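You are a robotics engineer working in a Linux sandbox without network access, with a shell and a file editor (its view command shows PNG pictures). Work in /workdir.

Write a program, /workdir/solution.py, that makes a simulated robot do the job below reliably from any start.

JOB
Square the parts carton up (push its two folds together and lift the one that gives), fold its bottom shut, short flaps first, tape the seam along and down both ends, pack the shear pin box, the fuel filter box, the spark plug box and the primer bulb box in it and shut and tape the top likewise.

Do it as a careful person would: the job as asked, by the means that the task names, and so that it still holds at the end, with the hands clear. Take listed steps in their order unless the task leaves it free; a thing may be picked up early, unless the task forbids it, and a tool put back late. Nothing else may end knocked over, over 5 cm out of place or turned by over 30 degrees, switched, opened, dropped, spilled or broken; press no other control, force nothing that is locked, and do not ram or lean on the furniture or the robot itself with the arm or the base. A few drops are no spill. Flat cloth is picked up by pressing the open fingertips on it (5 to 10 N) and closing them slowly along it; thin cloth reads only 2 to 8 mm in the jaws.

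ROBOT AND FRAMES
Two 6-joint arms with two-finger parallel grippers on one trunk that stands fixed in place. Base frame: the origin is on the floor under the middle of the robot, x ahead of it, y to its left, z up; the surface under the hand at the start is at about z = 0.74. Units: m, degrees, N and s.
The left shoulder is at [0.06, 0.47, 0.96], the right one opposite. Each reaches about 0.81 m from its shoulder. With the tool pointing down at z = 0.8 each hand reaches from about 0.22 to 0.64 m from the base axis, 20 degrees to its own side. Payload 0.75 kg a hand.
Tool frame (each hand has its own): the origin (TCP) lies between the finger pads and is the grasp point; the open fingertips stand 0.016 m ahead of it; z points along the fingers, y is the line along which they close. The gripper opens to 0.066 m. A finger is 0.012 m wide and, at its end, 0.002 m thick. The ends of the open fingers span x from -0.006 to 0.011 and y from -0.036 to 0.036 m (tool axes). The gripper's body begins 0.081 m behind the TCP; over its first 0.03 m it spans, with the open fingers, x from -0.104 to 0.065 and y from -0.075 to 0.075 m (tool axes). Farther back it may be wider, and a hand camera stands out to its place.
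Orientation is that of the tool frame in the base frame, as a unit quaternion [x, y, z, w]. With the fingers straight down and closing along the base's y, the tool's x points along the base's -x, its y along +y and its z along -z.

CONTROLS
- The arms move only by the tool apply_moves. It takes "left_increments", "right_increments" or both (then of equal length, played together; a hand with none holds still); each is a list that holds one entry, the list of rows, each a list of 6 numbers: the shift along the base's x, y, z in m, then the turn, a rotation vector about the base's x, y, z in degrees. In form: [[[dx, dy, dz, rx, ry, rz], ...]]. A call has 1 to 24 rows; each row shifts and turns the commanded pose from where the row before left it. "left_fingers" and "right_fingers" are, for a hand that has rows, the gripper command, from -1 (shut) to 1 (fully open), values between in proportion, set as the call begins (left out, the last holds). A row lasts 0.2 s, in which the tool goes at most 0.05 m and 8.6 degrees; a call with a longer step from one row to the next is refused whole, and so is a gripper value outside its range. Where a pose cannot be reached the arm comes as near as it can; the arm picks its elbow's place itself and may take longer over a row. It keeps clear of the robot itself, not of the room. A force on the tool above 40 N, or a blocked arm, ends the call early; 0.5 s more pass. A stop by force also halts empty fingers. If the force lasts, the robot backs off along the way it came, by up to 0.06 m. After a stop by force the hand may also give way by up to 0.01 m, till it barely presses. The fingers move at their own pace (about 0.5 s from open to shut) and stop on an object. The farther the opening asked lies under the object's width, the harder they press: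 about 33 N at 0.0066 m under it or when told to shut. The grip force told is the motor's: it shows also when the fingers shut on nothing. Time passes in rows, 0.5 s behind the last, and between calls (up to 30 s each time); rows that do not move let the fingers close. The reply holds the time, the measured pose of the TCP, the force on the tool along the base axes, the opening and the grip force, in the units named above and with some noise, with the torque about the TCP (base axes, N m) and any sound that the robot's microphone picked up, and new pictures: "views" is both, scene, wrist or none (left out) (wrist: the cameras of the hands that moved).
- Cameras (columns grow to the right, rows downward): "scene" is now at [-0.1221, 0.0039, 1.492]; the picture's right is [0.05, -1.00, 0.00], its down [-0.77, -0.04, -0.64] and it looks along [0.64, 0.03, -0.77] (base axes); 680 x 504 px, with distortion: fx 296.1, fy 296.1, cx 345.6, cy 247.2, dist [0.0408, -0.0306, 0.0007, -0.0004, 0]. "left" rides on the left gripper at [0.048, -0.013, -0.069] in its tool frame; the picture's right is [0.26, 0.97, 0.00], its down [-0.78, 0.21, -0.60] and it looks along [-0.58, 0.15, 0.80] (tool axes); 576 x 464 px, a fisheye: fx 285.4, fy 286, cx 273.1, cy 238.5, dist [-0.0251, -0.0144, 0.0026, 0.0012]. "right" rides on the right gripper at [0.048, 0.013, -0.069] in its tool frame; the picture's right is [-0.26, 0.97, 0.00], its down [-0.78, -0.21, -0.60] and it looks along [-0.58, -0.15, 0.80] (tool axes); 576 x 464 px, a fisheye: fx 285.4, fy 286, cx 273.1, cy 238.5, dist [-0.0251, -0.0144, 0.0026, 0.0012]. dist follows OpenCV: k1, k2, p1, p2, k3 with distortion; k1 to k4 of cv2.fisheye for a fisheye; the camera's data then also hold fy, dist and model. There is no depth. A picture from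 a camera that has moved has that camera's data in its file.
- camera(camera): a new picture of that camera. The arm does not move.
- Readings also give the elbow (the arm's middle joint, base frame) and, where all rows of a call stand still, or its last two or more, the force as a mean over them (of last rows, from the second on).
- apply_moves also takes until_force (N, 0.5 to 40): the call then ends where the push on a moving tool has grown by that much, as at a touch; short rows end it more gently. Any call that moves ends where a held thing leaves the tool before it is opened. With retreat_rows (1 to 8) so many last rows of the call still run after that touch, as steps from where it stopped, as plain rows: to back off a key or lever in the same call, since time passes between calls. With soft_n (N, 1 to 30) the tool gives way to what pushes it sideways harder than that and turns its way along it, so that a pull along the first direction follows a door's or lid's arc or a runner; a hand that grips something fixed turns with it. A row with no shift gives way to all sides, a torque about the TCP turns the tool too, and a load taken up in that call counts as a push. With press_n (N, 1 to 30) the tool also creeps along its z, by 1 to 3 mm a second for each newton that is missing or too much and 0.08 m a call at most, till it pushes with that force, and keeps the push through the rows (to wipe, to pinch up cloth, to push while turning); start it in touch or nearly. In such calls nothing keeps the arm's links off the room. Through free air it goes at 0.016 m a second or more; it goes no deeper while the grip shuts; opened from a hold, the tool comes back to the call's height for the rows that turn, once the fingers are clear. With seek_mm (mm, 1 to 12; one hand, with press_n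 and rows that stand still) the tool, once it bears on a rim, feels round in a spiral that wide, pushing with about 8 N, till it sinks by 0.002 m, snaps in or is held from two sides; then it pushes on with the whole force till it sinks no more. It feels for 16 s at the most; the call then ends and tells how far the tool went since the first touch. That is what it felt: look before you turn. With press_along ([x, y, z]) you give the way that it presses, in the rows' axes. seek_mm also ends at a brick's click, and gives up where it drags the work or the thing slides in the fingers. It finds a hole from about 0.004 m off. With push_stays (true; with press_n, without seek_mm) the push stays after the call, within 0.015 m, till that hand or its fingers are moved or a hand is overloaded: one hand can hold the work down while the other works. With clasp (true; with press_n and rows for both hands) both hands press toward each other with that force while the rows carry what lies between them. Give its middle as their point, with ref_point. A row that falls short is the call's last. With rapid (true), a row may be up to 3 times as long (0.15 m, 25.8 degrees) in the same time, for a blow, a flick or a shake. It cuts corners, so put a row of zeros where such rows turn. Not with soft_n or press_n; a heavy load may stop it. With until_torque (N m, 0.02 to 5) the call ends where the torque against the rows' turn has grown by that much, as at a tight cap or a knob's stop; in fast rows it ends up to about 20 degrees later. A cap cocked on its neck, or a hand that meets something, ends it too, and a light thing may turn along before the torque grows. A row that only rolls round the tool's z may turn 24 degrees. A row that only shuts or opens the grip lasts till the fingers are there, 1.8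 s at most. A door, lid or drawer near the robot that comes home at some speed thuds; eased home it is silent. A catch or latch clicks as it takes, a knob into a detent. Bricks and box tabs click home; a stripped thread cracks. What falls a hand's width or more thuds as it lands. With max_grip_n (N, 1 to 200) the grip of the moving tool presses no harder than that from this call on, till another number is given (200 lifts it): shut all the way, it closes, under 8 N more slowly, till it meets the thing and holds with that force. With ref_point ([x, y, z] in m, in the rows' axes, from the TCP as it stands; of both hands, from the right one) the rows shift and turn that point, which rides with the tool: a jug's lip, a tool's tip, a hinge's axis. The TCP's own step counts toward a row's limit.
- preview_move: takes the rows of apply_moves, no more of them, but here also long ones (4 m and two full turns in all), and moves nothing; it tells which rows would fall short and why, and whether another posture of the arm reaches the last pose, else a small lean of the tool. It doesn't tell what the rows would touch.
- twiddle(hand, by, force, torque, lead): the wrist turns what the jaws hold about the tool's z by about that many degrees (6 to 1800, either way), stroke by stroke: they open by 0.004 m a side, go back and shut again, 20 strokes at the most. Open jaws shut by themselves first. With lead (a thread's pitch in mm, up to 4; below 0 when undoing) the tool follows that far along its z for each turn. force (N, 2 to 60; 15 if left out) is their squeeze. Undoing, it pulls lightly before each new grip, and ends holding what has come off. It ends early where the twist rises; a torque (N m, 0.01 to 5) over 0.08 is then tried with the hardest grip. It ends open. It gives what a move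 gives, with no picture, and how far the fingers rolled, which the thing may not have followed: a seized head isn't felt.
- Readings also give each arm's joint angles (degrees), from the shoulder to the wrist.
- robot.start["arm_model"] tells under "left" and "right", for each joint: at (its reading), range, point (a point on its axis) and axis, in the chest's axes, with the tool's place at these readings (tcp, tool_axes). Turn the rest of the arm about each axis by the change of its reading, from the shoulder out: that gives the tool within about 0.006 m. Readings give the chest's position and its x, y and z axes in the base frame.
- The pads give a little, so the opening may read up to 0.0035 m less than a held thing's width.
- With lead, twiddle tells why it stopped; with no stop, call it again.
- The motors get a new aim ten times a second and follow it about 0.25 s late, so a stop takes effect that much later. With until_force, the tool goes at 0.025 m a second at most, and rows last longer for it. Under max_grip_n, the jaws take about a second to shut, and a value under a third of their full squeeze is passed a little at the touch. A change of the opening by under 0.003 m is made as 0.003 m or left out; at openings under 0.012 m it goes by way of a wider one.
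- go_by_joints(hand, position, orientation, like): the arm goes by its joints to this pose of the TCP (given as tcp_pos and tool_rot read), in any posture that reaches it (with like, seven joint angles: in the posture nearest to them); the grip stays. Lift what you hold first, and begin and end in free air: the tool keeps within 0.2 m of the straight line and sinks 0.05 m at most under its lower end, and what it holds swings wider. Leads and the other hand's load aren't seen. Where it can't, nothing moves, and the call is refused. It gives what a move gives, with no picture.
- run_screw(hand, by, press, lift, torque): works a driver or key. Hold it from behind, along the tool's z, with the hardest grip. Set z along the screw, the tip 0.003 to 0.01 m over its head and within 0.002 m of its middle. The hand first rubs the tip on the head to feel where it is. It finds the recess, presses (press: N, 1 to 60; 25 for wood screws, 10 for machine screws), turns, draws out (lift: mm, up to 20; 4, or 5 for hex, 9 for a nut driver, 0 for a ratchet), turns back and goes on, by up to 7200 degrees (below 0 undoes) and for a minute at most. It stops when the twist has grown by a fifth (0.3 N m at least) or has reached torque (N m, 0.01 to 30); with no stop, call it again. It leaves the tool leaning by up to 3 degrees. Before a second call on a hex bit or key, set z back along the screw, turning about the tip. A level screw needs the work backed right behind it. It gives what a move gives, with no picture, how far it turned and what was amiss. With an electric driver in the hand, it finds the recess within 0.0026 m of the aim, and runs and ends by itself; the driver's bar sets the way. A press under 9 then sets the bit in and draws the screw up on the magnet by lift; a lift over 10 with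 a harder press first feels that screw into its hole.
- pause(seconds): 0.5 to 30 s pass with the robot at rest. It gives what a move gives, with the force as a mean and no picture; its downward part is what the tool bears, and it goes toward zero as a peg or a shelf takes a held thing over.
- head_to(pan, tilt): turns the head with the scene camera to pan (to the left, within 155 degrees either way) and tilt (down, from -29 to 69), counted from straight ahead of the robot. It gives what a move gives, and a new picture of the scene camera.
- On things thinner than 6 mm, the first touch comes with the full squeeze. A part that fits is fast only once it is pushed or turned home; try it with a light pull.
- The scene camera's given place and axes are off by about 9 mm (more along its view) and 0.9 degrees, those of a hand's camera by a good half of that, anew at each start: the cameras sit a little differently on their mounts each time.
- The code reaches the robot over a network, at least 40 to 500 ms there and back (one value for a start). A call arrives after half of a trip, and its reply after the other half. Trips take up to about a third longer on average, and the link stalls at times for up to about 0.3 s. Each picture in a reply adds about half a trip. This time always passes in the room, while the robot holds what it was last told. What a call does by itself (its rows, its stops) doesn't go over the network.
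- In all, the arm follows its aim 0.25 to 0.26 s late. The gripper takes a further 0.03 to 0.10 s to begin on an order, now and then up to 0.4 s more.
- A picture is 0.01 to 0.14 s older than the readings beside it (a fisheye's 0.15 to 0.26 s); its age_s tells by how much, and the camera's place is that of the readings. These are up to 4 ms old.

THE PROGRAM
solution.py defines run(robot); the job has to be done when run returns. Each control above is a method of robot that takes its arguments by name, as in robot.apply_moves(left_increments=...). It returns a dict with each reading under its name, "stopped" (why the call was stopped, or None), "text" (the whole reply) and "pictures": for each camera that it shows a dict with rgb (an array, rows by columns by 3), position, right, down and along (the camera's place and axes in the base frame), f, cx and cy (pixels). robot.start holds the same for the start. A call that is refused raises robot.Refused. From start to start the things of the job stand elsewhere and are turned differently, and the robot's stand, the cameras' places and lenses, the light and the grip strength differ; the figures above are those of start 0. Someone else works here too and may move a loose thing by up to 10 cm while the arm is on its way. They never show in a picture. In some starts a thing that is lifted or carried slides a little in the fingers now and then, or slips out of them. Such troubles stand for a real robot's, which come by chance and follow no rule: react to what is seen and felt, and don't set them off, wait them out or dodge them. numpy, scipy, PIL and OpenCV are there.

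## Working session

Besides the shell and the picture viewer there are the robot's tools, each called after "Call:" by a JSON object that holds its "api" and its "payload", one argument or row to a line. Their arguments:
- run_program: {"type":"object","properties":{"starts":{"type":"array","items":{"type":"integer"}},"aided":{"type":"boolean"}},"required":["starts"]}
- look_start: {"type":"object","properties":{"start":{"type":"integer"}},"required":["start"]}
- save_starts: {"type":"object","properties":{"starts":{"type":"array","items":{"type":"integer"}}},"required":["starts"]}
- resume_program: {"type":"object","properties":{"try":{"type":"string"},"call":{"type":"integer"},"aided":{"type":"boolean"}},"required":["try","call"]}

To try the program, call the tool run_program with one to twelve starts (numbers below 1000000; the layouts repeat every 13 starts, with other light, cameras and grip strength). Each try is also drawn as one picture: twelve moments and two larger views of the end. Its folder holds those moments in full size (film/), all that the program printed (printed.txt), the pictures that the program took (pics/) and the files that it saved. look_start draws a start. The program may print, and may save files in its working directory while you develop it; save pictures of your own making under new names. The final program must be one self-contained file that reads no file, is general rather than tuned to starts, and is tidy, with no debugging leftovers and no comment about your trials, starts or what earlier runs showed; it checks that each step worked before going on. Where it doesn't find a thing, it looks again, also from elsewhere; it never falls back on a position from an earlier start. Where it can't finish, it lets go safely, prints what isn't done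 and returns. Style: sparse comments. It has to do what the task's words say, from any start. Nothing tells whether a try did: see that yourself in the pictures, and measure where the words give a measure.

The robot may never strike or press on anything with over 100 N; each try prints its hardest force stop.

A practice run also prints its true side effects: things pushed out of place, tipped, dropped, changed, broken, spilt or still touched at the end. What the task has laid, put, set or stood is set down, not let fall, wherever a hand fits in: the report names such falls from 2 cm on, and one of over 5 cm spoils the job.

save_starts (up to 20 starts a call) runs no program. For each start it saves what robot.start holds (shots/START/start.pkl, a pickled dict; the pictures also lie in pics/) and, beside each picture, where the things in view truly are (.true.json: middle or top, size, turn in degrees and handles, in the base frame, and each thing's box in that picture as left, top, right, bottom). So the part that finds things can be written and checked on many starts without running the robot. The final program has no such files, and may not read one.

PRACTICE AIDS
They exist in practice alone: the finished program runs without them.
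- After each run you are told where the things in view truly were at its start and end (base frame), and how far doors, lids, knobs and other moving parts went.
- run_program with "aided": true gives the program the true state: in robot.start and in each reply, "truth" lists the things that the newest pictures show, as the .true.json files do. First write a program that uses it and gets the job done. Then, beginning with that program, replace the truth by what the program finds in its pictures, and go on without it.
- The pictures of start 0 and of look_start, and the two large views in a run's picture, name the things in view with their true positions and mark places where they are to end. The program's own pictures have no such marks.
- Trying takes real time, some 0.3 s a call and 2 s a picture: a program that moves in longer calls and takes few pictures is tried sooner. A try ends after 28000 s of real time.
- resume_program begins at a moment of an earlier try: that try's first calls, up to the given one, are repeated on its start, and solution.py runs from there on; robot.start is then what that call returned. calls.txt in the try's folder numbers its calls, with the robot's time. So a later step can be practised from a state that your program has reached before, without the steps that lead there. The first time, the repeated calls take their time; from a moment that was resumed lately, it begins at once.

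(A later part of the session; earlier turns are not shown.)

```bash
cd /workdir; cat dev/work.py
```

```text
from see import *

# ---------------------------------------------------------------- room for the arms

TIP, EDGE = vec(0, 0, .016), vec(-.006, 0, .016)
OPEN = {h: 1 for h in HANDS}
PLATFORM = Block(vec(-.1, 0, .7), np.eye(3), vec(.284, .62, .136))
FINGERS = np.array([(0, s * y, z, r) for s in (-1, 1) for y, z, r in
                    ((.034, .011, .005), (.04, -.015, .013), (.044, -.048, .024))])
GRIPPER = np.array([(x, y, -.086, .014) for x in (-.016, .01) for y in (-.06, 0, .06)]
                   + [(.05, 0, -.08, .018), (-.09, 0, -.118, .034), (0, 0, -.14, .04), (0, 0, -.2, .045)])
GRIP = vec(-.058, -.018, 0)
GUN = np.array([(*ROLL + p, .03) for p in ring(.026, 6)] + [(*ROLLER + w * Z, .018) for w in (-.012, .012)]
               + [(*HANDLE + u * X, .016) for u in (-.046, -.02, .006, .032)])


def placed(balls, p, R):
    return np.c_[p + balls[:, :3] @ R.T, balls[:, 3]]


def gaps(block, balls):
    return block.distance(balls[..., :3]) - balls[..., 3]


def short_of(least, value):
    return np.maximum(1 - np.asarray(value) / least, 0)


def touch(point, R, tip=TIP, force=FREE[:3]):
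    """The tool pose that has this spot of the fingers at a point and pushes with a force."""
    return point - R @ tip, R, wrench(force, R @ tip)


def solve(hand, p, R, flipped=False):
    q = inverse(hand, p, R)
    if flipped and q is not None:
        q = wrap(other_wrist(q))
    if margin(q) < 0:
        raise Failed(f'the {hand} hand does not reach {np.round(p, 3)}')
    return q


def opening(width):
    return min(width / .033 - 1, 1)


HOME = {False: vec(29, -20, 111, 0, 79, 0), True: vec(20, -20, 111, -130, -60, 0)}


class Hands(Robot):
    """The arms in the scene, with what they hold."""
    scene = None

    def __init__(self, robot):
        super().__init__(robot)
        self.held = {h: np.zeros((0, 4)) for h in HANDS}

    def body(self, hand, q):
        p, R, _, at = chain(hand, q[:6])
        forearm = np.c_[at[3] + np.outer((.2, .4, .6, .8), at[2] - at[3]), [.035] * 4]
        return np.r_[placed(np.r_[FINGERS, self.held[hand], GRIPPER], p, R), forearm]

    def both(self, pose, values, **extra):
        self.follow({h: [pose(h, v) for v in values] for h in HANDS}, **extra)

    def spot(self, hand, tip):
        p, R = self.pose(hand)
        return p + R @ tip

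    def crowding(self, tracks):
        """How badly the arms would pass too near to things and to each other."""
        n = len(next(iter(tracks.values())))
        bodies = {h: np.array([self.body(h, q) for q in tracks[h]] if h in tracks else [self.body(h, self.arm[h].q)] * n)
                  for h in HANDS}
        left, right = bodies['left'][:, :, None], bodies['right'][:, None]
        near = [(norm(left[..., :3] - right[..., :3]) - left[..., 3] - right[..., 3]).min((1, 2))]
        near += [gaps(block, bodies[h]).min(1) for h in tracks for block in [PLATFORM, *self.scene.solids()]]
        return (short_of(.035, near) ** 2).sum()

    def angles(self, hand, to):
        return solve(hand, *to[:2], self.arm[hand].flipped) if isinstance(to, tuple) else to

    def go_home(self, *hands):
        self.travel({h: HOME[self.arm[h].flipped] for h in hands}, hold=0)

    def flip_wrist(self, hand, flipped):
        """The forearm rolled over gives the same poses with the wrist bent the other way."""
        if flipped != self.arm[hand].flipped:
            self.go_home(hand)
            self.anchor(hand, HOME[flipped])
            self.arm[hand].flipped = flipped

    def travel(self, poses, **extra):
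        """Through free air to poses, or to joint angles, by the route that keeps best clear."""
        goal = {h: self.angles(h, to) for h, to in poses.items()}
        now, home = {h: self.arm[h].q for h in goal}, {h: HOME[self.arm[h].flipped] for h in goal}

        def raised(stop):
            return {h: q - vec(0, 14, 0, 0, 0, 0) for h, q in stop.items()}

        def tracks(route):
            legs = [self.between(a, b) for a, b in zip([now] + route, route)]
            return {h: np.concatenate([leg[h] for leg in legs]) for h in goal}

        routes = [[], [raised(goal)], [raised(now), raised(goal)], [raised(now), home, raised(goal)]]
        self.play(min((tracks(route + [goal]) for route in routes),
                      key=lambda t: self.crowding(t) + .01 * sum(map(len, t.values()))), **extra)

    def viewpoint(self, hand, target, head, dip=50, far=.36):
        R = aim(head, 65 - dip)
        return target - far * aim(head, 90 - dip)[:, 2] - R @ vec(.048, 0, -.069), R

    def watch(self, target, hands=HANDS, dip=50, far=.36):
        """Pictures of a place, each hand looking from its own side."""
        poses = {}
        for h in hands:
            head = heading(target - shoulder(h))
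            for lower, back in product(range(dip, 20, -8), (far, far + .08, far + .16)):
                q = inverse(h, *self.viewpoint(h, target, head - 12 * SIDE[h], lower, back))
                if margin(q) > 8 and q[2] > 30:
                    poses[h] = q
                    break
        if not poses:
            return []
        self.travel(poses, fingers={h: 1 for h in poses})
        return self.look(*poses)


# ---------------------------------------------------------------- motions

def gun_frame(head, pitch):
    """The gun on edge, pointing along a heading and pitched up from level."""
    return rot(Z, head) @ rot(Y, -pitch) @ frame(Y, X)


GUN_GRIPS = {False: DOWN, True: rot(X, 9) @ DOWN @ rot(Z, 180)}


class Motions(Hands):
    """The single steps of the job. Each leaves in the scene what it expects to have done."""

    def expect(self, holds, complaint):
        if not holds:
            raise Failed(complaint)

    def carton_is(self, **changes):
        self.scene.carton = replace(self.scene.carton, **changes)

    def pinch(self, *hands):
        self.play({h: [self.arm[h].q] for h in hands}, fingers={h: -1 for h in hands}, hold=4, max_grip_n=200)
        self.expect(all(.0008 < self.width(h) < .009 for h in hands), 'the fingers missed the flap')

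    def let_go(self, *hands, to=.3):
        self.play({h: [self.arm[h].q] for h in hands}, fingers={h: to for h in hands}, hold=4, max_grip_n=200)

    def grasp(self, box, R):
        return touch(box.c + (box.half[2] - .012) * Z, R)[:2]

    def take_box(self, h, name, R):
        """Returns the box as it lies in the tool's frame."""
        box = self.scene.boxes.pop(name)
        p, R = self.grasp(box, R)
        self.move(h, p + .025 * Z, R, grip=opening(2 * box.half[1] + .02))
        self.settle(h)
        self.move(h, p, step=.008)
        self.settle(h)
        self.move(h, grip=-1, max_grip_n=12, hold=10)
        self.expect(abs(self.width(h) - 2 * box.half[1]) < .008, f'the fingers missed the {name}')
        p, R = self.pose(h)
        inhand = Block((box.c - p) @ R * (1, 0, 1), R.T @ box.R, box.half)
        self.held[h] = np.c_[inhand.c + (inhand.corners() - inhand.c) * .7, [.006] * 8]
        self.shift(h, .05 * Z, hold=0)
        return inhand

    def put_box(self, h, name, box, p, R, above):
        """Lower the held box to where it is to lie, which takes the tool to p."""
        self.move(h, p + above * Z, R)
        self.settle(h)
        self.move(h, p + .002 * Z, step=.01)
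        self.let_go(h, to=opening(self.width(h) + .009))
        self.held[h] = GUN[:0]
        self.move(h, p + above * Z, hold=0)
        self.scene.boxes[name] = box

    def slide(self, hands, x, y, yaw):
        """Drag the flat carton under the fingertips; it takes two hands to turn it."""
        flat = self.scene.carton
        twist, way = wrap(yaw - flat.yaw), vec(x - flat.x, y - flat.y, 0)
        across = rot(Z, 90 - twist / 2)[:, 0]
        radius = min(vec(.14, .09) / (np.abs(across @ rot(Z, flat.yaw))[:2] + 1e-6)) * (len(hands) - 1)

        def pose(h, t, up=0, force=0):
            point = vec(flat.x, flat.y, flat.table + .011 + up) + t * way + rot(Z, t * twist) @ across * radius * SIDE[h]
            drag = unit(way + np.cross(Z, across) * np.radians(twist) * radius * SIDE[h]) * (0 < t < 1)
            return touch(point, aim(heading(point - shoulder(h)), 25, 150), EDGE, force * (.45 * drag - Z))

        self.travel({h: pose(h, 0, .06) for h in hands}, fingers={h: -1 for h in hands}, hold=0)
        self.follow({h: [pose(h, 0, .01)] for h in hands})
        self.settle(*hands)
        self.follow({h: [pose(h, t, 0, 7) for t in np.linspace(0, 1, 12)] for h in hands}, step=.012)
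        self.follow({h: [pose(h, 1), pose(h, 1, .06)] for h in hands}, hold=0)
        self.carton_is(x=x, y=y, yaw=yaw)

    def square(self, rise=.002):
        """Push the two folds together, lift the one that gives, and fold it well over so that it stays up."""
        flat = self.scene.carton
        c, e = vec(flat.x, flat.y, 0), flat.R[:, 0]
        tilt = {'left': 45, 'right': 30}
        R = {h: aim(heading(SIDE[h] * e), tilt[h]) for h in HANDS}
        level = {h: flat.table + .012 * sind(tilt[h]) for h in HANDS}

        def beside(h, gap, up, force=0):
            return touch(c - SIDE[h] * (.17 + gap) * e + (level[h] + up) * Z, R[h], EDGE, -force * Z)

        def arc(angle, radius=.128):
            return touch(c + .03 * e + (flat.table + .004) * Z + radius * (cosd(angle) * e + sind(angle) * Z), R['right'], EDGE)

        self.travel({h: beside(h, .022, .07) for h in HANDS}, fingers=OPEN, hold=0)
        self.both(lambda h, up: beside(h, .022, up), [.008])
        self.settle(*HANDS)
        self.both(lambda h, force: beside(h, .022, -.002, force), [0, 5], step=.005, hold=3)
        level = {h: self.spot(h, EDGE)[2] for h in HANDS}
        self.both(lambda h, up: beside(h, .014, up), [.006, rise])
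        self.settle(*HANDS, within=.0008)
        self.both(lambda h, gap: beside(h, gap, rise), [.004, -.011], step=.005)
        self.follow({'right': [arc(a) for a in range(5, 96, 5)]}, step=.005)
        self.follow({'left': [beside('left', .03, .02), beside('left', .17, .09)]}, hold=0)
        self.carton_is(x=c[0] - .08 * e[0], y=c[1] - .08 * e[1], alpha=90)
        self.follow({'right': [arc(a) for a in range(100, 166, 5)]}, step=.007)
        self.follow({'right': [arc(a, .161 - a * .0002) for a in range(160, 85, -5)]}, step=.01, hold=0)
        self.shift('right', .04 * e + .03 * Z, hold=0)
        self.carton_is(alpha=84)

    def stand(self, x, y):
        """Take the tube by the near flap of its upper wall and stand it on its far end."""
        tube, h = self.scene.carton, 'right'
        e, n = tube.R[:, 0], tube.R[:, 2]
        root = .048 * n + (.002 + .07 * sind(tube.alpha)) * Z + .07 * cosd(tube.alpha) * e

        def pose(t, up=0):
            Q, flap = rot(-e, 90 * t), rot(-e, 90 * t + 28 * (1 - t))
            centre = vec(tube.x + t * (x - tube.x), tube.y + t * (y - tube.y),
                         tube.table + up + .119 * sind(90 * t) + (tube.c[2] - tube.table) * cosd(90 * t))
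            z = -flap @ (n * cosd(40) + e * sind(40))
            return centre + Q @ root + .047 * flap @ n, frame(z, np.cross(z, flap @ Z))

        p, R = pose(0, -.018)
        self.travel({h: (p + .04 * n + .08 * Z, R)}, fingers={h: 1}, hold=0)
        self.move(h, p + .04 * n)
        self.settle(h)
        self.move(h, p, step=.01)
        self.move(h, *pose(0), grip=-1, step=.005)
        self.pinch(h)
        self.follow({h: [pose(t, .003) for t in np.linspace(.1, 1, 10)]}, step=.012, spin=4, hold=0)
        self.move(h, *pose(1), step=.004)
        self.let_go(h)
        self.shift(h, .06 * Z, hold=0)
        self.carton_is(stance='standing', x=x, y=y, alpha=tube.alpha - 10)

    def shear(self, x, y, yaw):
        """Work the corner creases by the two long flaps till the tube stays square."""
        start = self.scene.carton

        def pose(h, t, alpha, up=0):
            a, m, _ = rot(Z, start.yaw + t * wrap(yaw - start.yaw)).T
            centre = start.top + t * vec(x - start.x, y - start.y, 0) + (FLAP - .012 + up) * Z
            wall = .07 * (cosd(alpha) * a + sind(alpha) * m) + .002 * m
            return centre + SIDE[h] * (wall - .045 * a), aim(heading(SIDE[h] * a), 40)

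        self.travel({h: pose(h, 0, start.alpha, .06) for h in HANDS}, fingers={h: .5 for h in HANDS}, hold=0)
        self.both(lambda h, alpha: pose(h, 0, alpha), [start.alpha])
        self.settle(*HANDS)
        self.pinch(*HANDS)
        self.both(lambda h, alpha: pose(h, 1, alpha), [95, 110, 120, 130, 143], step=.01, hold=3)
        self.both(lambda h, alpha: pose(h, 1, alpha), [125, 110, 100, 90], step=.01)
        self.let_go(*HANDS)
        self.both(lambda h, up: pose(h, 1, 90, up), [.06], hold=0)
        self.carton_is(x=x, y=y, yaw=yaw, alpha=90)

    def fold_short(self, end=167):
        """Each hand folds a short flap far in with one finger, so that it springs back to level."""
        carton = self.scene.carton
        a, m, _ = carton.R.T
        out = {h: -SIDE[h] * a for h in HANDS}
        if carton.stance == 'standing':
            R = {h: aim(heading(-out[h]), 15, 90 * SIDE[h]) for h in HANDS}
            aside, come = 0, {h: .06 * Z + .01 * out[h] for h in HANDS}
        else:
            R = {h: rot(np.cross(Z, out[h]), t) @ aim(heading(-SIDE[h] * m), 34) for h, t in zip(HANDS, (12, -5))}
            aside, come = .02, {h: .03 * Z + .12 * SIDE[h] * m + .01 * out[h] for h in HANDS}

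        def pose(h, angle, off=0, by=0):
            along, face = cosd(angle) * Z - sind(angle) * out[h], cosd(angle) * out[h] + sind(angle) * Z
            point = carton.top - .004 * Z + .102 * out[h] + .042 * along + (.003 + off) * face - SIDE[h] * aside * m
            finger = TIP - .034 * np.sign(R[h][:, 1] @ out[h]) * Y
            return touch(point + by, R[h], finger, -face * np.clip(angle / 30, 0, 3) * (carton.stance == 'sitting'))

        self.travel({h: pose(h, 0, .014, come[h]) for h in HANDS}, fingers=OPEN, hold=0)
        self.both(lambda h, off: pose(h, 0, off), [.022, .014])
        self.settle(*HANDS)
        self.both(pose, [*range(0, 151, 15), end], step=.008, hold=3)
        self.both(pose, [150, 135, 120, 105, 90, 70], step=.008, hold=0)
        self.both(lambda h, up: pose(h, 70, 0, come[h] + up * Z), [.04], hold=0)
        self.carton_is(short=90)

    def turn_by_flap(self, x, y, yaw):
        """Lift the standing carton by a long flap and set it down elsewhere."""
        start, h = self.scene.carton, 'right'

        def pose(t, up):
            a, m, _ = rot(Z, start.yaw + t * wrap(yaw - start.yaw)).T
            centre = start.top + t * vec(x - start.x, y - start.y, 0)
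            return centre + .072 * m + (FLAP - .014 + up) * Z, aim(heading(-a), 40)

        self.travel({'left': HOME[False], h: pose(0, .06)}, fingers={h: .5}, hold=0)
        self.move(h, *pose(0, 0))
        self.settle(h)
        self.pinch(h)
        self.follow({h: [pose(t, .012) for t in np.linspace(0, 1, 13)]}, hold=0)
        self.move(h, *pose(1, 0), step=.006)
        self.let_go(h)
        self.move(h, *pose(1, .06), hold=0)
        self.carton_is(x=x, y=y, yaw=wrap(yaw, 180))

    def on_lid(self, aside, force=0, up=0):
        """The left hand with a fingertip on the lid near each end of the seam."""
        carton = self.scene.carton
        a, m, _ = carton.R.T
        return touch(carton.top - .04 * a + aside * m + (.006 + up) * Z, aim(heading(-m), 55), TIP, -force * Z)

    def fold_long(self):
        """Fold both long flaps down; the left hand stays and holds them."""
        carton = self.scene.carton
        a, m, _ = carton.R.T
        R = {'left': aim(heading(-m), 55), 'right': aim(heading(m), 45)}

        def pose(h, angle, radius=.04, off=0):
            out = SIDE[h] * m
            along, face = cosd(angle) * Z - sind(angle) * out, cosd(angle) * out + sind(angle) * Z
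            return touch(carton.top + .072 * out + radius * along + (.003 + off) * face - .02 * SIDE[h] * a, R[h])

        self.travel({h: pose(h, 0, .09, .11) for h in HANDS}, fingers=OPEN, hold=0)
        self.both(lambda h, radius: pose(h, 0, radius, .08), [.022])
        self.settle(*HANDS)
        self.follow({h: [pose(h, 0, .03, .025)] + [pose(h, t) for t in (0, 15, 30, 45)] for h in HANDS}, step=.007)
        self.expect(all(norm(self.pose(h)[0] - self.goal(h)[0]) < .012 for h in HANDS), 'a long flap jams')
        self.both(pose, [60, 75, 90, 97], step=.006)
        self.carton_is(left=90, right=90)
        self.follow({'left': [self.on_lid(.025, 0, .004), self.on_lid(-.012, 0, .004), self.on_lid(-.012, 12)]}, step=.006)
        self.follow({'right': [pose('right', 90, .04, .03), pose('right', 0, .1, .1)]}, hold=0)

    def gun_pose(self, roller, G, force=FREE[:3]):
        grip = GUN_GRIPS[self.arm['right'].flipped]
        return touch(roller, G @ grip, (ROLLER - GRIP) @ grip, force)

    def gun_on_its_nose(self, gun, t, up):
        """The gun with its roller end on the table, from lying (0) to hanging (1) under the hand."""
        G = turn(t * turn_of(gun_frame(150, -105) @ gun.R.T)) @ gun.R
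        roller = gun.c + gun.R @ GRIP + G @ (ROLLER - GRIP)
        nose = .0125 * norm(G[2, :2]) + .029 * abs(G[2, 2])
        return self.gun_pose(vec(*roller[:2], self.scene.z + nose + up), G)

    def holds_gun(self, grip=GRIP, R=None, weight=4):
        arm = self.arm['right']
        R = GUN_GRIPS[arm.flipped] if R is None else R
        self.scene.gun, self.held['right'] = None, placed(GUN, -grip @ R, R.T)
        arm.load = weight, (.022 * X - grip) @ R

    def grip_gun(self, p, R):
        h = 'right'
        self.travel({h: (p + .07 * Z, R)}, fingers={h: 1}, hold=0)
        self.scene.gun = None
        self.move(h, p + .03 * Z)
        self.settle(h)
        self.move(h, p, step=.01)
        self.move(h, grip=-1, hold=4, max_grip_n=200)
        self.expect(.016 < self.width(h) < .032, 'the fingers missed the tape gun')

    def release_gun(self, gun):
        h = 'right'
        self.let_go(h, to=1)
        self.held[h] = GUN[:0]
        self.shift(h, .07 * Z, hold=0)
        self.scene.gun = gun

    def drag_gun(self, to, tilt):
        """Slide the gun over the table by the end of its handle."""
        gun, grip, R = self.scene.gun, HANDLE - .035 * X, aim(0, tilt)
        self.grip_gun(gun.c + gun.R @ grip, gun.R @ R)
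        self.holds_gun(grip, R, 0)
        self.move('right', to.c + to.R @ grip, to.R @ R, step=.012, spin=3)
        self.settle('right', within=.004)
        self.release_gun(to)

    def take_gun(self, flipped):
        gun, h = self.scene.gun, 'right'
        self.flip_wrist(h, flipped)
        self.grip_gun(*self.gun_on_its_nose(gun, 0, 0)[:2])
        self.holds_gun(weight=2)
        self.follow({h: [self.gun_on_its_nose(gun, t, .002) for t in np.linspace(0, 1, 16)]}, hold=0)
        self.holds_gun()
        self.move(h, *self.gun_on_its_nose(gun, 1, .1), hold=0)

    def lay_gun(self, gun, slid=0):
        h = 'right'
        self.travel({h: self.gun_on_its_nose(gun, 1, .1 + slid)}, hold=0)
        self.move(h, *self.gun_on_its_nose(gun, 1, .012 + slid))
        self.holds_gun(weight=2)
        self.follow({h: [self.gun_on_its_nose(gun, t, .008 * min(4 * t, 1) + slid * sind(90 * t))
                         for t in np.linspace(1, 0, 16)]}, hold=0)
        self.arm[h].load = Arm.load
        self.move(h, *self.gun_on_its_nose(gun, 0, 0))
        self.release_gun(gun)
        self.flip_wrist(h, False)

    def tape(self, low=-150, depth=-.046):
        """Roll the tape up the far wall, along the seam and down the near wall, feeling for each face, and cut it."""
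        carton, h, r = self.scene.carton, 'right', .0125
        a, top, end = carton.R[:, 0], carton.top + .002 * Z, LONG + r
        felt = np.zeros(2)

        def pose(s, z, pitch, along=0, up=0):
            return self.gun_pose(top + (s + felt[0]) * a + (z + felt[1]) * Z, gun_frame(heading(-a), pitch), along * a + up * Z)

        def roll(*stops):
            self.follow({h: [pose(*stop) for stop in stops]}, step=.006, spin=3)
            roller = self.spot(h, (ROLLER - GRIP) @ GUN_GRIPS[self.arm[h].flipped]) - top
            return vec(roller @ a, roller[2])

        self.move('left', *self.on_lid(-.012, 15))
        self.travel({h: pose(end + .02, .02, -100)}, hold=0)
        self.move(h, *pose(end + .014, -.035, -100))
        self.settle(h)
        felt[0] = roll((end, -.035, -100, 0, 0), (end, -.035, -100, -5.5, 0))[0] - end
        roll((end, -.035, -100, -5.5, 1), (end, .018, -100, -5.5, 2), (end - .005, .035, -100, -3, 1))
        felt[1] = roll((.086, .035, -100, -2, 0), (.086, r + .006, -100, -2, 0), (.086, r + .004, -100, -2, -5))[1] - r
        felt[1] = roll((.086, r, -100, -2, -7), (.05, r, -90, -2, -7))[1] - r
        roll((.05, r, -90, 0, -7))
        self.follow({'left': [self.on_lid(-.012), self.on_lid(-.012, 0, .008), self.on_lid(.048, 0, .008),
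                              self.on_lid(.048), self.on_lid(.048, 18)]}, step=.008)
        felt[1] = roll((-.04, r, -88, -2, -7), (-.075, r, -92, -2, -7))[1] - r
        roll((-.075, r, -105, 0, -4), (-.09, r, -120, 0, -4), (-LONG, r, -132, -1, -5), (-end, r - .002, -142, -2, -3),
             (-end - .008, 0, low, 0, -1), (-end - .006, -.008, low, 0, -1))
        for _ in range(2):
            felt[0] = roll((-end, -.008, low, 5.5, 0))[0] + end
        roll((-end, depth, low, 5.5, -1))
        roll((-end, -.045, -140, 5, 0), (-end, -.042, -128, 5, 0), (-end, -.04, -120, 5, 0))
        roll((-end, -.04, -125, 0, 0), (-end - .025, -.035, -122, 0, 0), (-end - .025, .04, -115, 0, 0))
        return felt[1]

    def leave_lid(self):
        self.follow({'left': [self.on_lid(.048, 0, .01), self.on_lid(.14, 0, .1)]}, hold=0)

    def clasp(self, x, y, yaw):
        """Carry the carton between the fingertips of both hands, turning it over if it stands on its flaps."""
        start, half = self.scene.carton, WIDE
        flip = start.stance == 'standing'

        def pose(h, t, force=0, up=0, gap=0, lean=0):
            Q, angle = rot(Z, start.yaw + t * wrap(yaw - start.yaw)), 180 * t * flip
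            T, out = Q @ rot(Y, -angle), SIDE[h] * Q[:, 1]
            height = .104 * sind(angle) + max(.118 * cosd(angle), -.05 * cosd(angle)) if flip else .055
            centre = vec(start.x + t * (x - start.x), start.y + t * (y - start.y), start.table + height + up)
            R = T @ aim(-90 * SIDE[h], 90 + 14 * t, 180) if flip else T @ aim(-90 * SIDE[h], 80)
            return touch(centre + .01 * T[:, 2] + (half + gap) * out, rot(np.cross(out, Z), lean) @ R, EDGE, -force * out)

        self.travel({h: pose(h, 0, 0, .12, .085, 35) for h in HANDS}, fingers=OPEN, hold=0)
        self.follow({h: [pose(h, 0, 0, .01, .08, 30), pose(h, 0, 0, 0, .012)] for h in HANDS})
        self.settle(*HANDS)
        self.both(lambda h, force: pose(h, 0, force), [0, 11], step=.006)
        half = norm(self.spot('left', EDGE) - self.spot('right', EDGE)) / 2
        self.expect(abs(half - WIDE) < .015, 'the hands missed the carton')
        self.both(lambda h, t: pose(h, t, 11, .018 if flip else .012), np.linspace(0, 1, 33 if flip else 4),
                  step=.02 if flip else .01, hold=0)
        self.both(lambda h, t: pose(h, t, 11, 0, 0, 6 * flip), [1], step=.005)
        self.follow({h: [pose(h, 1, 0, 0, .003, 6 * flip), pose(h, 1, 0, .01, .08, 30), pose(h, 1, 0, .14, .085, 35)]
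                     for h in HANDS}, step=.015, hold=0)
        self.carton_is(x=x, y=y, yaw=yaw)
        if flip:
            self.carton_is(stance='sitting', short=0, left=0, right=0)

    def splay(self, end=105):
        """Bend the long flaps outward, out of the hands' way."""
        carton = self.scene.carton
        m = carton.R[:, 1]

        def pose(h, angle, radius=.05, off=0):
            out = SIDE[h] * m
            along, face = cosd(angle) * Z + sind(angle) * out, sind(angle) * Z - cosd(angle) * out
            R = aim(heading(-out), 10, 90)
            return touch(carton.top + .072 * out + radius * along + (.003 + off) * face, R,
                         TIP - .034 * np.sign(R[:, 1] @ out) * Y)

        self.travel({h: pose(h, 0, .11, .015) for h in HANDS}, fingers=OPEN, hold=0)
        self.both(lambda h, off: pose(h, 0, .05, off), [.012])
        self.settle(*HANDS)
        self.both(pose, [*range(0, 91, 15), end], step=.008, hold=3)
        self.both(pose, [90, 70, 55], step=.008, hold=0)
        self.both(lambda h, off: pose(h, 55, .09, off), [.07], hold=0)
        self.carton_is(left=-50, right=-50)
```

```bash
cd /workdir; cat dev/see.py
```

```text
from dataclasses import dataclass, replace
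from itertools import product
from scipy.optimize import minimize
from core import *

# ---------------------------------------------------------------- shapes

BOXES = {'shear pin box': ('green', (.066, .044, .024)), 'fuel filter box': ('yellow', (.075, .040, .036)),
         'spark plug box': ('blue', (.090, .026, .026)), 'primer bulb box': ('red', (.052, .036, .032))}
LONG, WIDE, HIGH, FLAP = .104, .074, .048, .07
TABLE_HALF = vec(.38, .69, .3)
CORNERS = np.array(list(product((-1, 1), repeat=3)), float)


@dataclass
class Block:
    c: np.ndarray
    R: np.ndarray
    half: np.ndarray

    @property
    def yaw(self):
        return heading(self.R[:, 0])

    def corners(self):
        return self.c + CORNERS * self.half @ self.R.T

    def distance(self, points):
        d = np.abs((points - self.c) @ self.R) - self.half
        return norm(np.maximum(d, 0)) + np.minimum(d.max(-1), 0)


@dataclass
class Carton:
    """The tube of four walls: lying on a long wall, standing on its flaps, or sitting on its shut bottom."""
    stance: str
    table: float
    x: float
    y: float
    yaw: float
    alpha: float = 90
    short: float = 0
    left: float = 0
    right: float = 0

    @property
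    def c(self):
        rise = {'lying': .004 + .07 * sind(self.alpha), 'standing': .119, 'sitting': .05}[self.stance]
        return vec(self.x, self.y, self.table + rise)

    @property
    def R(self):
        """Along the long walls, across them, and along the tube toward the end that is worked on."""
        return rot(Z, self.yaw) @ rot(X, 90 * (self.stance == 'lying'))

    @property
    def top(self):
        return self.c + HIGH * Z

    def panels(self):
        b = vec(cosd(self.alpha), sind(self.alpha), 0)
        across, below = vec(b[1], -b[0], 0), 90 * (self.stance == 'sitting')
        out = []
        for mid, half, inward, hinge, angle in ((LONG * X, WIDE * b, -across, HIGH - .004, self.short),
                                                (-LONG * X, WIDE * b, across, HIGH - .004, self.short),
                                                (WIDE * b, LONG * X, -Y, HIGH, self.left),
                                                (-WIDE * b, LONG * X, Y, HIGH, self.right)):
            ends = np.array([half, -half])
            out.append(mid + np.r_[ends + hinge * Z, ends[::-1] - hinge * Z])
            for s, bend in ((1, angle), (-1, below)):
                root = mid + .95 * ends + s * hinge * Z
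                out.append(np.r_[root, root[::-1] + FLAP * (s * cosd(bend) * Z + sind(bend) * inward)])
        return self.c + np.array(out) @ self.R.T

    def bounds(self):
        local = self.panels().reshape(-1, 3) @ self.R
        return Block(self.R @ (local.max(0) + local.min(0)) / 2, self.R, np.ptp(local, axis=0) / 2)


def flat_carton(x, y, yaw, z):
    return [Block(vec(x, y, z + .004), rot(Z, yaw), vec(.171, .117, .004)).corners()]


def ring(r, n=14):
    return r * np.array([[cosd(a), sind(a), 0] for a in np.arange(n) * 360 / n])


ROLL, ROLLER, HANDLE = vec(.037, .0105, 0), vec(.141, -.05, 0), vec(-.0936, -.018, 0)
GUN_PARTS = [ROLL + np.r_[ring(.052) - .024 * Z, ring(.052) + .024 * Z], HANDLE + CORNERS * (.06, .0115, .013)]


# ---------------------------------------------------------------- vision

# direction in the plane of log(red / green) and log(green / blue), its spread, and the least saturation
HUES = {'card': (57, 15, .18), 'tape': (59, 12, .68), 'green': (143, 25, .3), 'yellow': (79, 11, .65),
        'blue': (228, 28, .22), 'red': (12, 17, .5), 'gun': (34, 38, .5)}


def colours(rgb, table):
    """Hue, saturation and brightness, measured against the table's colour."""
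    level = np.log((rgb.astype(np.float32) + 8) / (np.float32(table) + 8))
    u, v = level[..., 0] - level[..., 1], level[..., 1] - level[..., 2]
    return np.degrees(np.arctan2(v, u)), np.hypot(u, v), np.exp(level.max(-1))


def evidence(rgb, table, kind):
    """From -1 to 1: whether each pixel has this kind of colour. Dark and glaring pixels tell nothing."""
    hue, strength, light = colours(rgb, table)
    if kind == 'table':
        return np.clip(np.minimum((.1 - strength) / .03, (.2 - np.abs(np.log(light))) / .05), -1, 1)
    centre, spread, least = HUES[kind]
    w = np.clip(np.minimum((spread - np.abs(wrap(hue - centre))) / 4, (strength / least - 1) / .3), -1, 1)
    telling = strength < 1.5 * least if kind == 'card' else (light < 1.4) | (strength > least)
    return w * np.where(w > 0, light > .42, (light > .62) & telling)


class Sight:
    """A picture straightened around a point, with each pixel's evidence for one kind of colour."""
    SIZE = 280

    def __init__(self, view, centre, radius, kind, scene):
        self.p, self.R = view.p, frame(centre - view.p, view.R[:, 0])
        self.k = self.SIZE / 2 / min(radius / norm(centre - view.p), 1.3)
        g = (np.arange(self.SIZE) - self.SIZE / 2) / self.k
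        rays = np.dstack([*np.meshgrid(g, g), np.ones((self.SIZE,) * 2)]) @ self.R.T
        rgb, clear = scene.sample(view, self.p + rays)
        self.w = (evidence(rgb, scene.colour[view.hand], kind) * clear).astype(np.float32)
        if kind in ('card', 'gun'):
            self.w *= scene.backs(self.p, rays, kind) | (self.w < 0)

    def mask(self, solids):
        mask = np.zeros(self.w.shape, np.uint8)
        for corners in solids:
            c = (corners - self.p) @ self.R
            u = (c[:, :2] / np.maximum(c[:, 2:], .02) * self.k + self.SIZE / 2) * 16
            cv2.fillConvexPoly(mask, cv2.convexHull(u.astype(np.int32)), 1, cv2.LINE_8, 4)
        return mask

    def score(self, solids):
        mask = self.mask(solids)
        return cv2.mean(self.w, mask)[0] * cv2.countNonZero(mask)


def fit(sights, shape, guesses, scale, start=None):
    """Parameters for which the outlines of shape(*parameters) best cover the evidence."""
    def cost(t):
        solids = shape(*t * scale)
        return -sum(s.score(solids) for s in sights)

    def descend(t, size, rounds):
        simplex = t + size * np.r_[np.zeros((1, len(t))), np.eye(len(t))]
        return minimize(cost, t, method='Nelder-Mead',
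                        options=dict(initial_simplex=simplex, xatol=.02, fatol=2, maxfev=rounds * len(t))).x

    scale = np.array(scale, float)
    best = min((descend(np.array(g) / scale, 1, 25) for g in guesses), key=cost)
    for size in (-1, .4, -.2):
        best = descend(best, size, 50)
    return best * scale


def agreement(sights, solids):
    """Share of the evidence in and just round the outlines that they explain, and how much of them is seen."""
    hit = miss = seen = area = 0
    for s in sights:
        mask = s.mask(solids) > 0
        rim = (cv2.dilate(mask.astype(np.uint8), np.ones((25, 25))) > 0) & ~mask
        hit += np.maximum(s.w[mask], 0).sum()
        miss += np.maximum(-s.w[mask], 0).sum() + np.maximum(s.w[rim], 0).sum()
        seen = max(seen, np.abs(s.w[mask]).sum() / (mask.sum() + 1))
    return hit / (hit + miss + 1), seen


class Scene:
    """What the hand cameras have found on the table."""
    CELL = .004
    GRID = np.dstack([*np.meshgrid(np.arange(.1, 1.2, CELL), np.arange(-1, 1, CELL), indexing='ij')])

    def __init__(self, views, points):
        self.z, self.carton, self.gun, self.boxes = .745, None, None, {}
        self.clear = {h: cv2.erode(clear_pixels([v for v in views if v.hand == h]).astype(np.uint8), np.ones((7, 7)))
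                      for h in HANDS}
        self.find_leaflet(points)
        self.find_table(views)

    def solids(self):
        return [self.table, self.leaflet, self.carton.bounds(), *self.loose()]

    def loose(self):
        parts = ((HANDLE, vec(.062, .013, .016)), (.07 * X, vec(.085, .063, .029))) if self.gun else ()
        return [Block(self.gun.c + self.gun.R @ c, self.gun.R, half) for c, half in parts] + list(self.boxes.values())

    def sample(self, view, points):
        u = view.project(points).astype(np.float32)
        return cv2.remap(view.rgb, u, None, cv2.INTER_LINEAR), cv2.remap(self.clear[view.hand], u, None, cv2.INTER_NEAREST)

    def level(self, height):
        return np.dstack([self.GRID, np.full(self.GRID.shape[:2], self.z + height)])

    def plan(self, views, kind, height):
        """Mean evidence for a colour on a level over the table, as a map."""
        total = count = 0
        points = self.level(height)
        for v in views:
            rgb, clear = self.sample(v, points)
            w = evidence(rgb, self.colour[v.hand], kind) * clear
            total, count = total + w, count + np.abs(w)
        return total / (count + .3)

    def blobs(self, mask, width):
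        """Centre, size and heading of the patches that are this wide, largest first."""
        n = int(width / self.CELL) | 1
        mask = cv2.morphologyEx(mask.astype(np.uint8), cv2.MORPH_OPEN, cv2.getStructuringElement(cv2.MORPH_ELLIPSE, (n, n)))
        found = []
        for outline in sorted(cv2.findContours(mask, cv2.RETR_EXTERNAL, cv2.CHAIN_APPROX_SIMPLE)[0],
                              key=cv2.contourArea, reverse=True):
            c, size, angle = cv2.minAreaRect(self.GRID[outline[:, 0, 1], outline[:, 0, 0]].astype(np.float32))
            found.append((vec(*c), vec(max(size), min(size)), angle + 90 * (size[0] < size[1])))
        return found

    def inland(self, points):
        """How far inside the table's edge."""
        return (self.table.half - np.abs((points - self.table.c) @ self.table.R))[..., :2].min(-1)

    def behind_leaflet(self, eye, rays):
        sheet = self.leaflet
        far = (sheet.c - eye) @ sheet.R[:, 0] / (rays @ sheet.R[:, 0] + 1e-12)
        return (far > 0) & (sheet.distance(eye + rays * far[..., None]) < .012)

    def backs(self, eye, rays, kind):
        """Which rays have the bare table behind them, not something of a like colour."""
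        def on_level(height):
            return eye + rays * ((self.z + height - eye[2]) / np.minimum(rays[..., 2:], -1e-3))

        plain = (self.inland(on_level(0)) > .008) & ~self.behind_leaflet(eye, rays)
        if self.gun and kind != 'gun':
            plain &= norm(on_level(.025) - self.gun.c - self.gun.R @ vec(.06, 0, 0)) > .105
        return plain

    def sights(self, views, centre, radius, kind, most=6):
        sights = [Sight(v, centre, radius, kind, self) for v in views
                  if unit(centre - v.p) @ v.R[:, 2] > .45]
        return sorted(sights, key=lambda s: -np.abs(s.w[70:210, 70:210]).mean() * s.R[2, 2] ** 2 / (.2 + norm(centre - s.p)))[:most]

    def find_table(self, views):
        points, sheet = self.level(0)[::3, ::3], self.leaflet
        near = (sheet.distance(points) < .25) & ((points - sheet.c) @ sheet.R[:, 0] < 0)
        self.colour = {}
        for h in HANDS:
            seen = [self.sample(v, points) for v in views if v.hand == h]
            rgb = np.concatenate([rgb[(clear > 0) & near] for rgb, clear in seen])
            rgb = rgb[rgb.max(1) < 1.4 * rgb.min(1)]
            colour = max(rgb[::len(rgb) // 60], key=lambda c: evidence(rgb[::4], c, 'table').sum())
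            for _ in range(3):
                colour = np.median(rgb[evidence(rgb, colour, 'table') > 0], 0)
            self.colour[h] = colour
        cells, w = self.GRID[::2, ::2].reshape(-1, 2), self.plan(views, 'table', 0)[::2, ::2].ravel() + .2

        def cost(t):
            inside = TABLE_HALF[:2] - np.abs((cells - t[:2]) @ rot(Z, t[2] * 100)[:2, :2])
            return -w @ np.clip(inside.min(1) / .016 + .5, 0, 1)

        t = min((minimize(cost, np.r_[sheet.c[:2], (sheet.yaw + k) / 100], method='Powell',
                          options=dict(xtol=1e-3, direc=.03 * np.eye(3))) for k in (-15, 15)), key=lambda r: r.fun).x
        self.table = Block(vec(*t[:2], self.z - TABLE_HALF[2]), rot(Z, t[2] * 100), TABLE_HALF)

    def find_leaflet(self, points):
        """The printed sheet that leans back by 30 degrees behind the work."""
        p = points[(norm(points[:, :2]) < 1.2) & (np.abs(points[:, 2] - self.z - .14) < .12)]

        def on_sheet(yaw):
            R = rot(Z, yaw) @ rot(Y, 30)
            local = (p - self.z * Z) @ R
            for axis, width in ((0, .012), (1, .42)):
                within = np.abs(local[:, axis] - local[:, axis, None] - width / 2) <= width / 2
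                local = local[within[within.sum(1).argmax()]]
            return local, R

        local, R = max(map(on_sheet, range(-120, 120)), key=lambda found: len(found[0]))
        if len(local) < 30:
            raise Failed('the leaflet is not found')
        depth = np.median(local[:, 0])
        centre = vec(depth, (local[:, 1].min() + local[:, 1].max()) / 2, .153 + depth * np.tan(np.radians(30)))
        self.leaflet = Block(self.z * Z + R @ centre, R, vec(.003, .213, .153))

    def open_table(self):
        points = self.level(0)
        local = (points - self.leaflet.c) @ self.leaflet.R
        return (self.inland(points) > -.02) & ((local[..., 0] < -.005) | (np.abs(local[..., 1]) > .23))

    def find_flat(self, views):
        """The flat carton, its yaw pointing to the fold that lifts, and the table's height under it."""
        for c, size, yaw in self.blobs((self.plan(views, 'card', .01) > 0) & self.open_table(), .08):
            sights = self.sights(views, vec(*c, self.z), .28, 'card', 8)
            x, y, yaw, z = fit(sights, flat_carton, [(*c, yaw, self.z)], (.01, .01, 3, .005))
            share, seen = agreement(sights, flat_carton(x, y, yaw, z))
            if share < .85 or seen < .4:
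                continue
            e, n, _ = rot(Z, yaw).T
            across = np.r_[-.11:-.055:.004, .055:.11:.004]
            points = vec(x, y, z + .008) + np.r_[-.06:.0601:.001][:, None, None] * e + across[:, None] * n
            shades = [rgb.mean((1, 2)) for rgb, clear in (self.sample(v, points) for v in views) if clear.all()]
            shade = sum(s / np.median(s) for s in shades)
            slot_ahead = shade[80:100].min() < shade[20:40].min()
            return Carton('lying', z, x, y, wrap(yaw + 180 * slot_ahead), alpha=0)
        raise Failed('the flat carton is not found')

    def fit_carton(self, views, guess, *free):
        """The carton near a guess, with some angles left free, and how well it explains the pictures."""
        names = ('x', 'y', 'yaw') + free

        def carton(*values):
            return replace(guess, **dict(zip(names, values)))

        def shape(*values):
            if guess.alpha == 0 and not free:
                return flat_carton(*values, self.z)
            return carton(*values).panels()

        sights = self.sights(views, guess.c, .3, 'card')
        values = fit(sights, shape, [[getattr(guess, k) for k in names]], (.012, .012, 6) + (12,) * len(free))
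        share, seen = agreement(sights, shape(*values))
        return carton(*values), share * (seen > .3)

    def find_gun(self, views):
        def shape(x, y, yaw):
            return [vec(x, y, self.z + .029) + part @ rot(Z, yaw).T for part in GUN_PARTS]

        def about_roll(x, y, yaw):
            return (*(vec(x, y, 0) - rot(Z, yaw) @ ROLL)[:2], yaw)

        for c, _, _ in self.blobs((self.plan(views, 'gun', .04) > 0) & self.open_table(), .06):
            sights = self.sights(views, vec(*c, self.z + .03), .24, 'gun')
            c = fit(sights, lambda x, y: shape(*about_roll(x, y, 0))[:1], [c], (.02, .02))
            guess = max((about_roll(*c, yaw) for yaw in range(-180, 180, 5)),
                        key=lambda g: sum(s.score(shape(*g)) for s in sights))
            x, y, yaw = fit(sights, shape, [guess], (.01, .01, 4))
            share, seen = agreement(sights, shape(x, y, yaw))
            if share > .7 and seen > .4:
                return Block(vec(x, y, self.z + .029), rot(Z, yaw), vec(.154, .063, .029))

    def find_box(self, name, views):
        kind, size = BOXES[name]
        mask = cv2.morphologyEx((self.plan(views, kind, .022) > 0).astype(np.uint8), cv2.MORPH_CLOSE, np.ones((3, 3))) & self.open_table()
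        if self.gun:
            mask &= np.minimum(norm(self.level(.029) - self.gun.c - self.gun.R @ ROLL) - .055,
                               Block(self.gun.c + self.gun.R @ HANDLE, self.gun.R, vec(.07, .022, 1)).distance(self.level(0))) > 0
        found = []
        for c, extent, yaw in self.blobs(mask, .012)[:3]:
            sights = self.sights(views, vec(*c, self.z + .015), .085, kind, 4)
            for order in ((0, 1, 2), (0, 2, 1)):
                half = np.array(size)[list(order)] / 2

                def block(x, y, yaw):
                    return Block(vec(x, y, self.z + half[2]), rot(Z, yaw), half)

                box = block(*fit(sights, lambda *t: [block(*t).corners()], [(*c, yaw + k) for k in (0, 60, 120)], (.006, .006, 15)))
                share, seen = agreement(sights, [box.corners()])
                found.append((share * (seen > .3) - .08 * (order[1] == 2), box))
        share, box = max(found, key=lambda f: f[0], default=(0, None))
        return box if share > .6 else None

    def find_held(self, name, view, box):
        """A box between the fingers, which may have slid or swung about the line on which they close."""
        along, across, down = view.tool[1].T

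        def block(x, z, swing):
            return Block(box.c + x * along + z * down, rot(across, swing) @ box.R, box.half)

        sights = [Sight(view, box.c, .075, BOXES[name][0], self)]
        found = block(*fit(sights, lambda *t: [block(*t).corners()], [(0, 0, 0)], (.005, .004, 6)))
        return found if agreement(sights, [found.corners()])[0] > .6 else None
```

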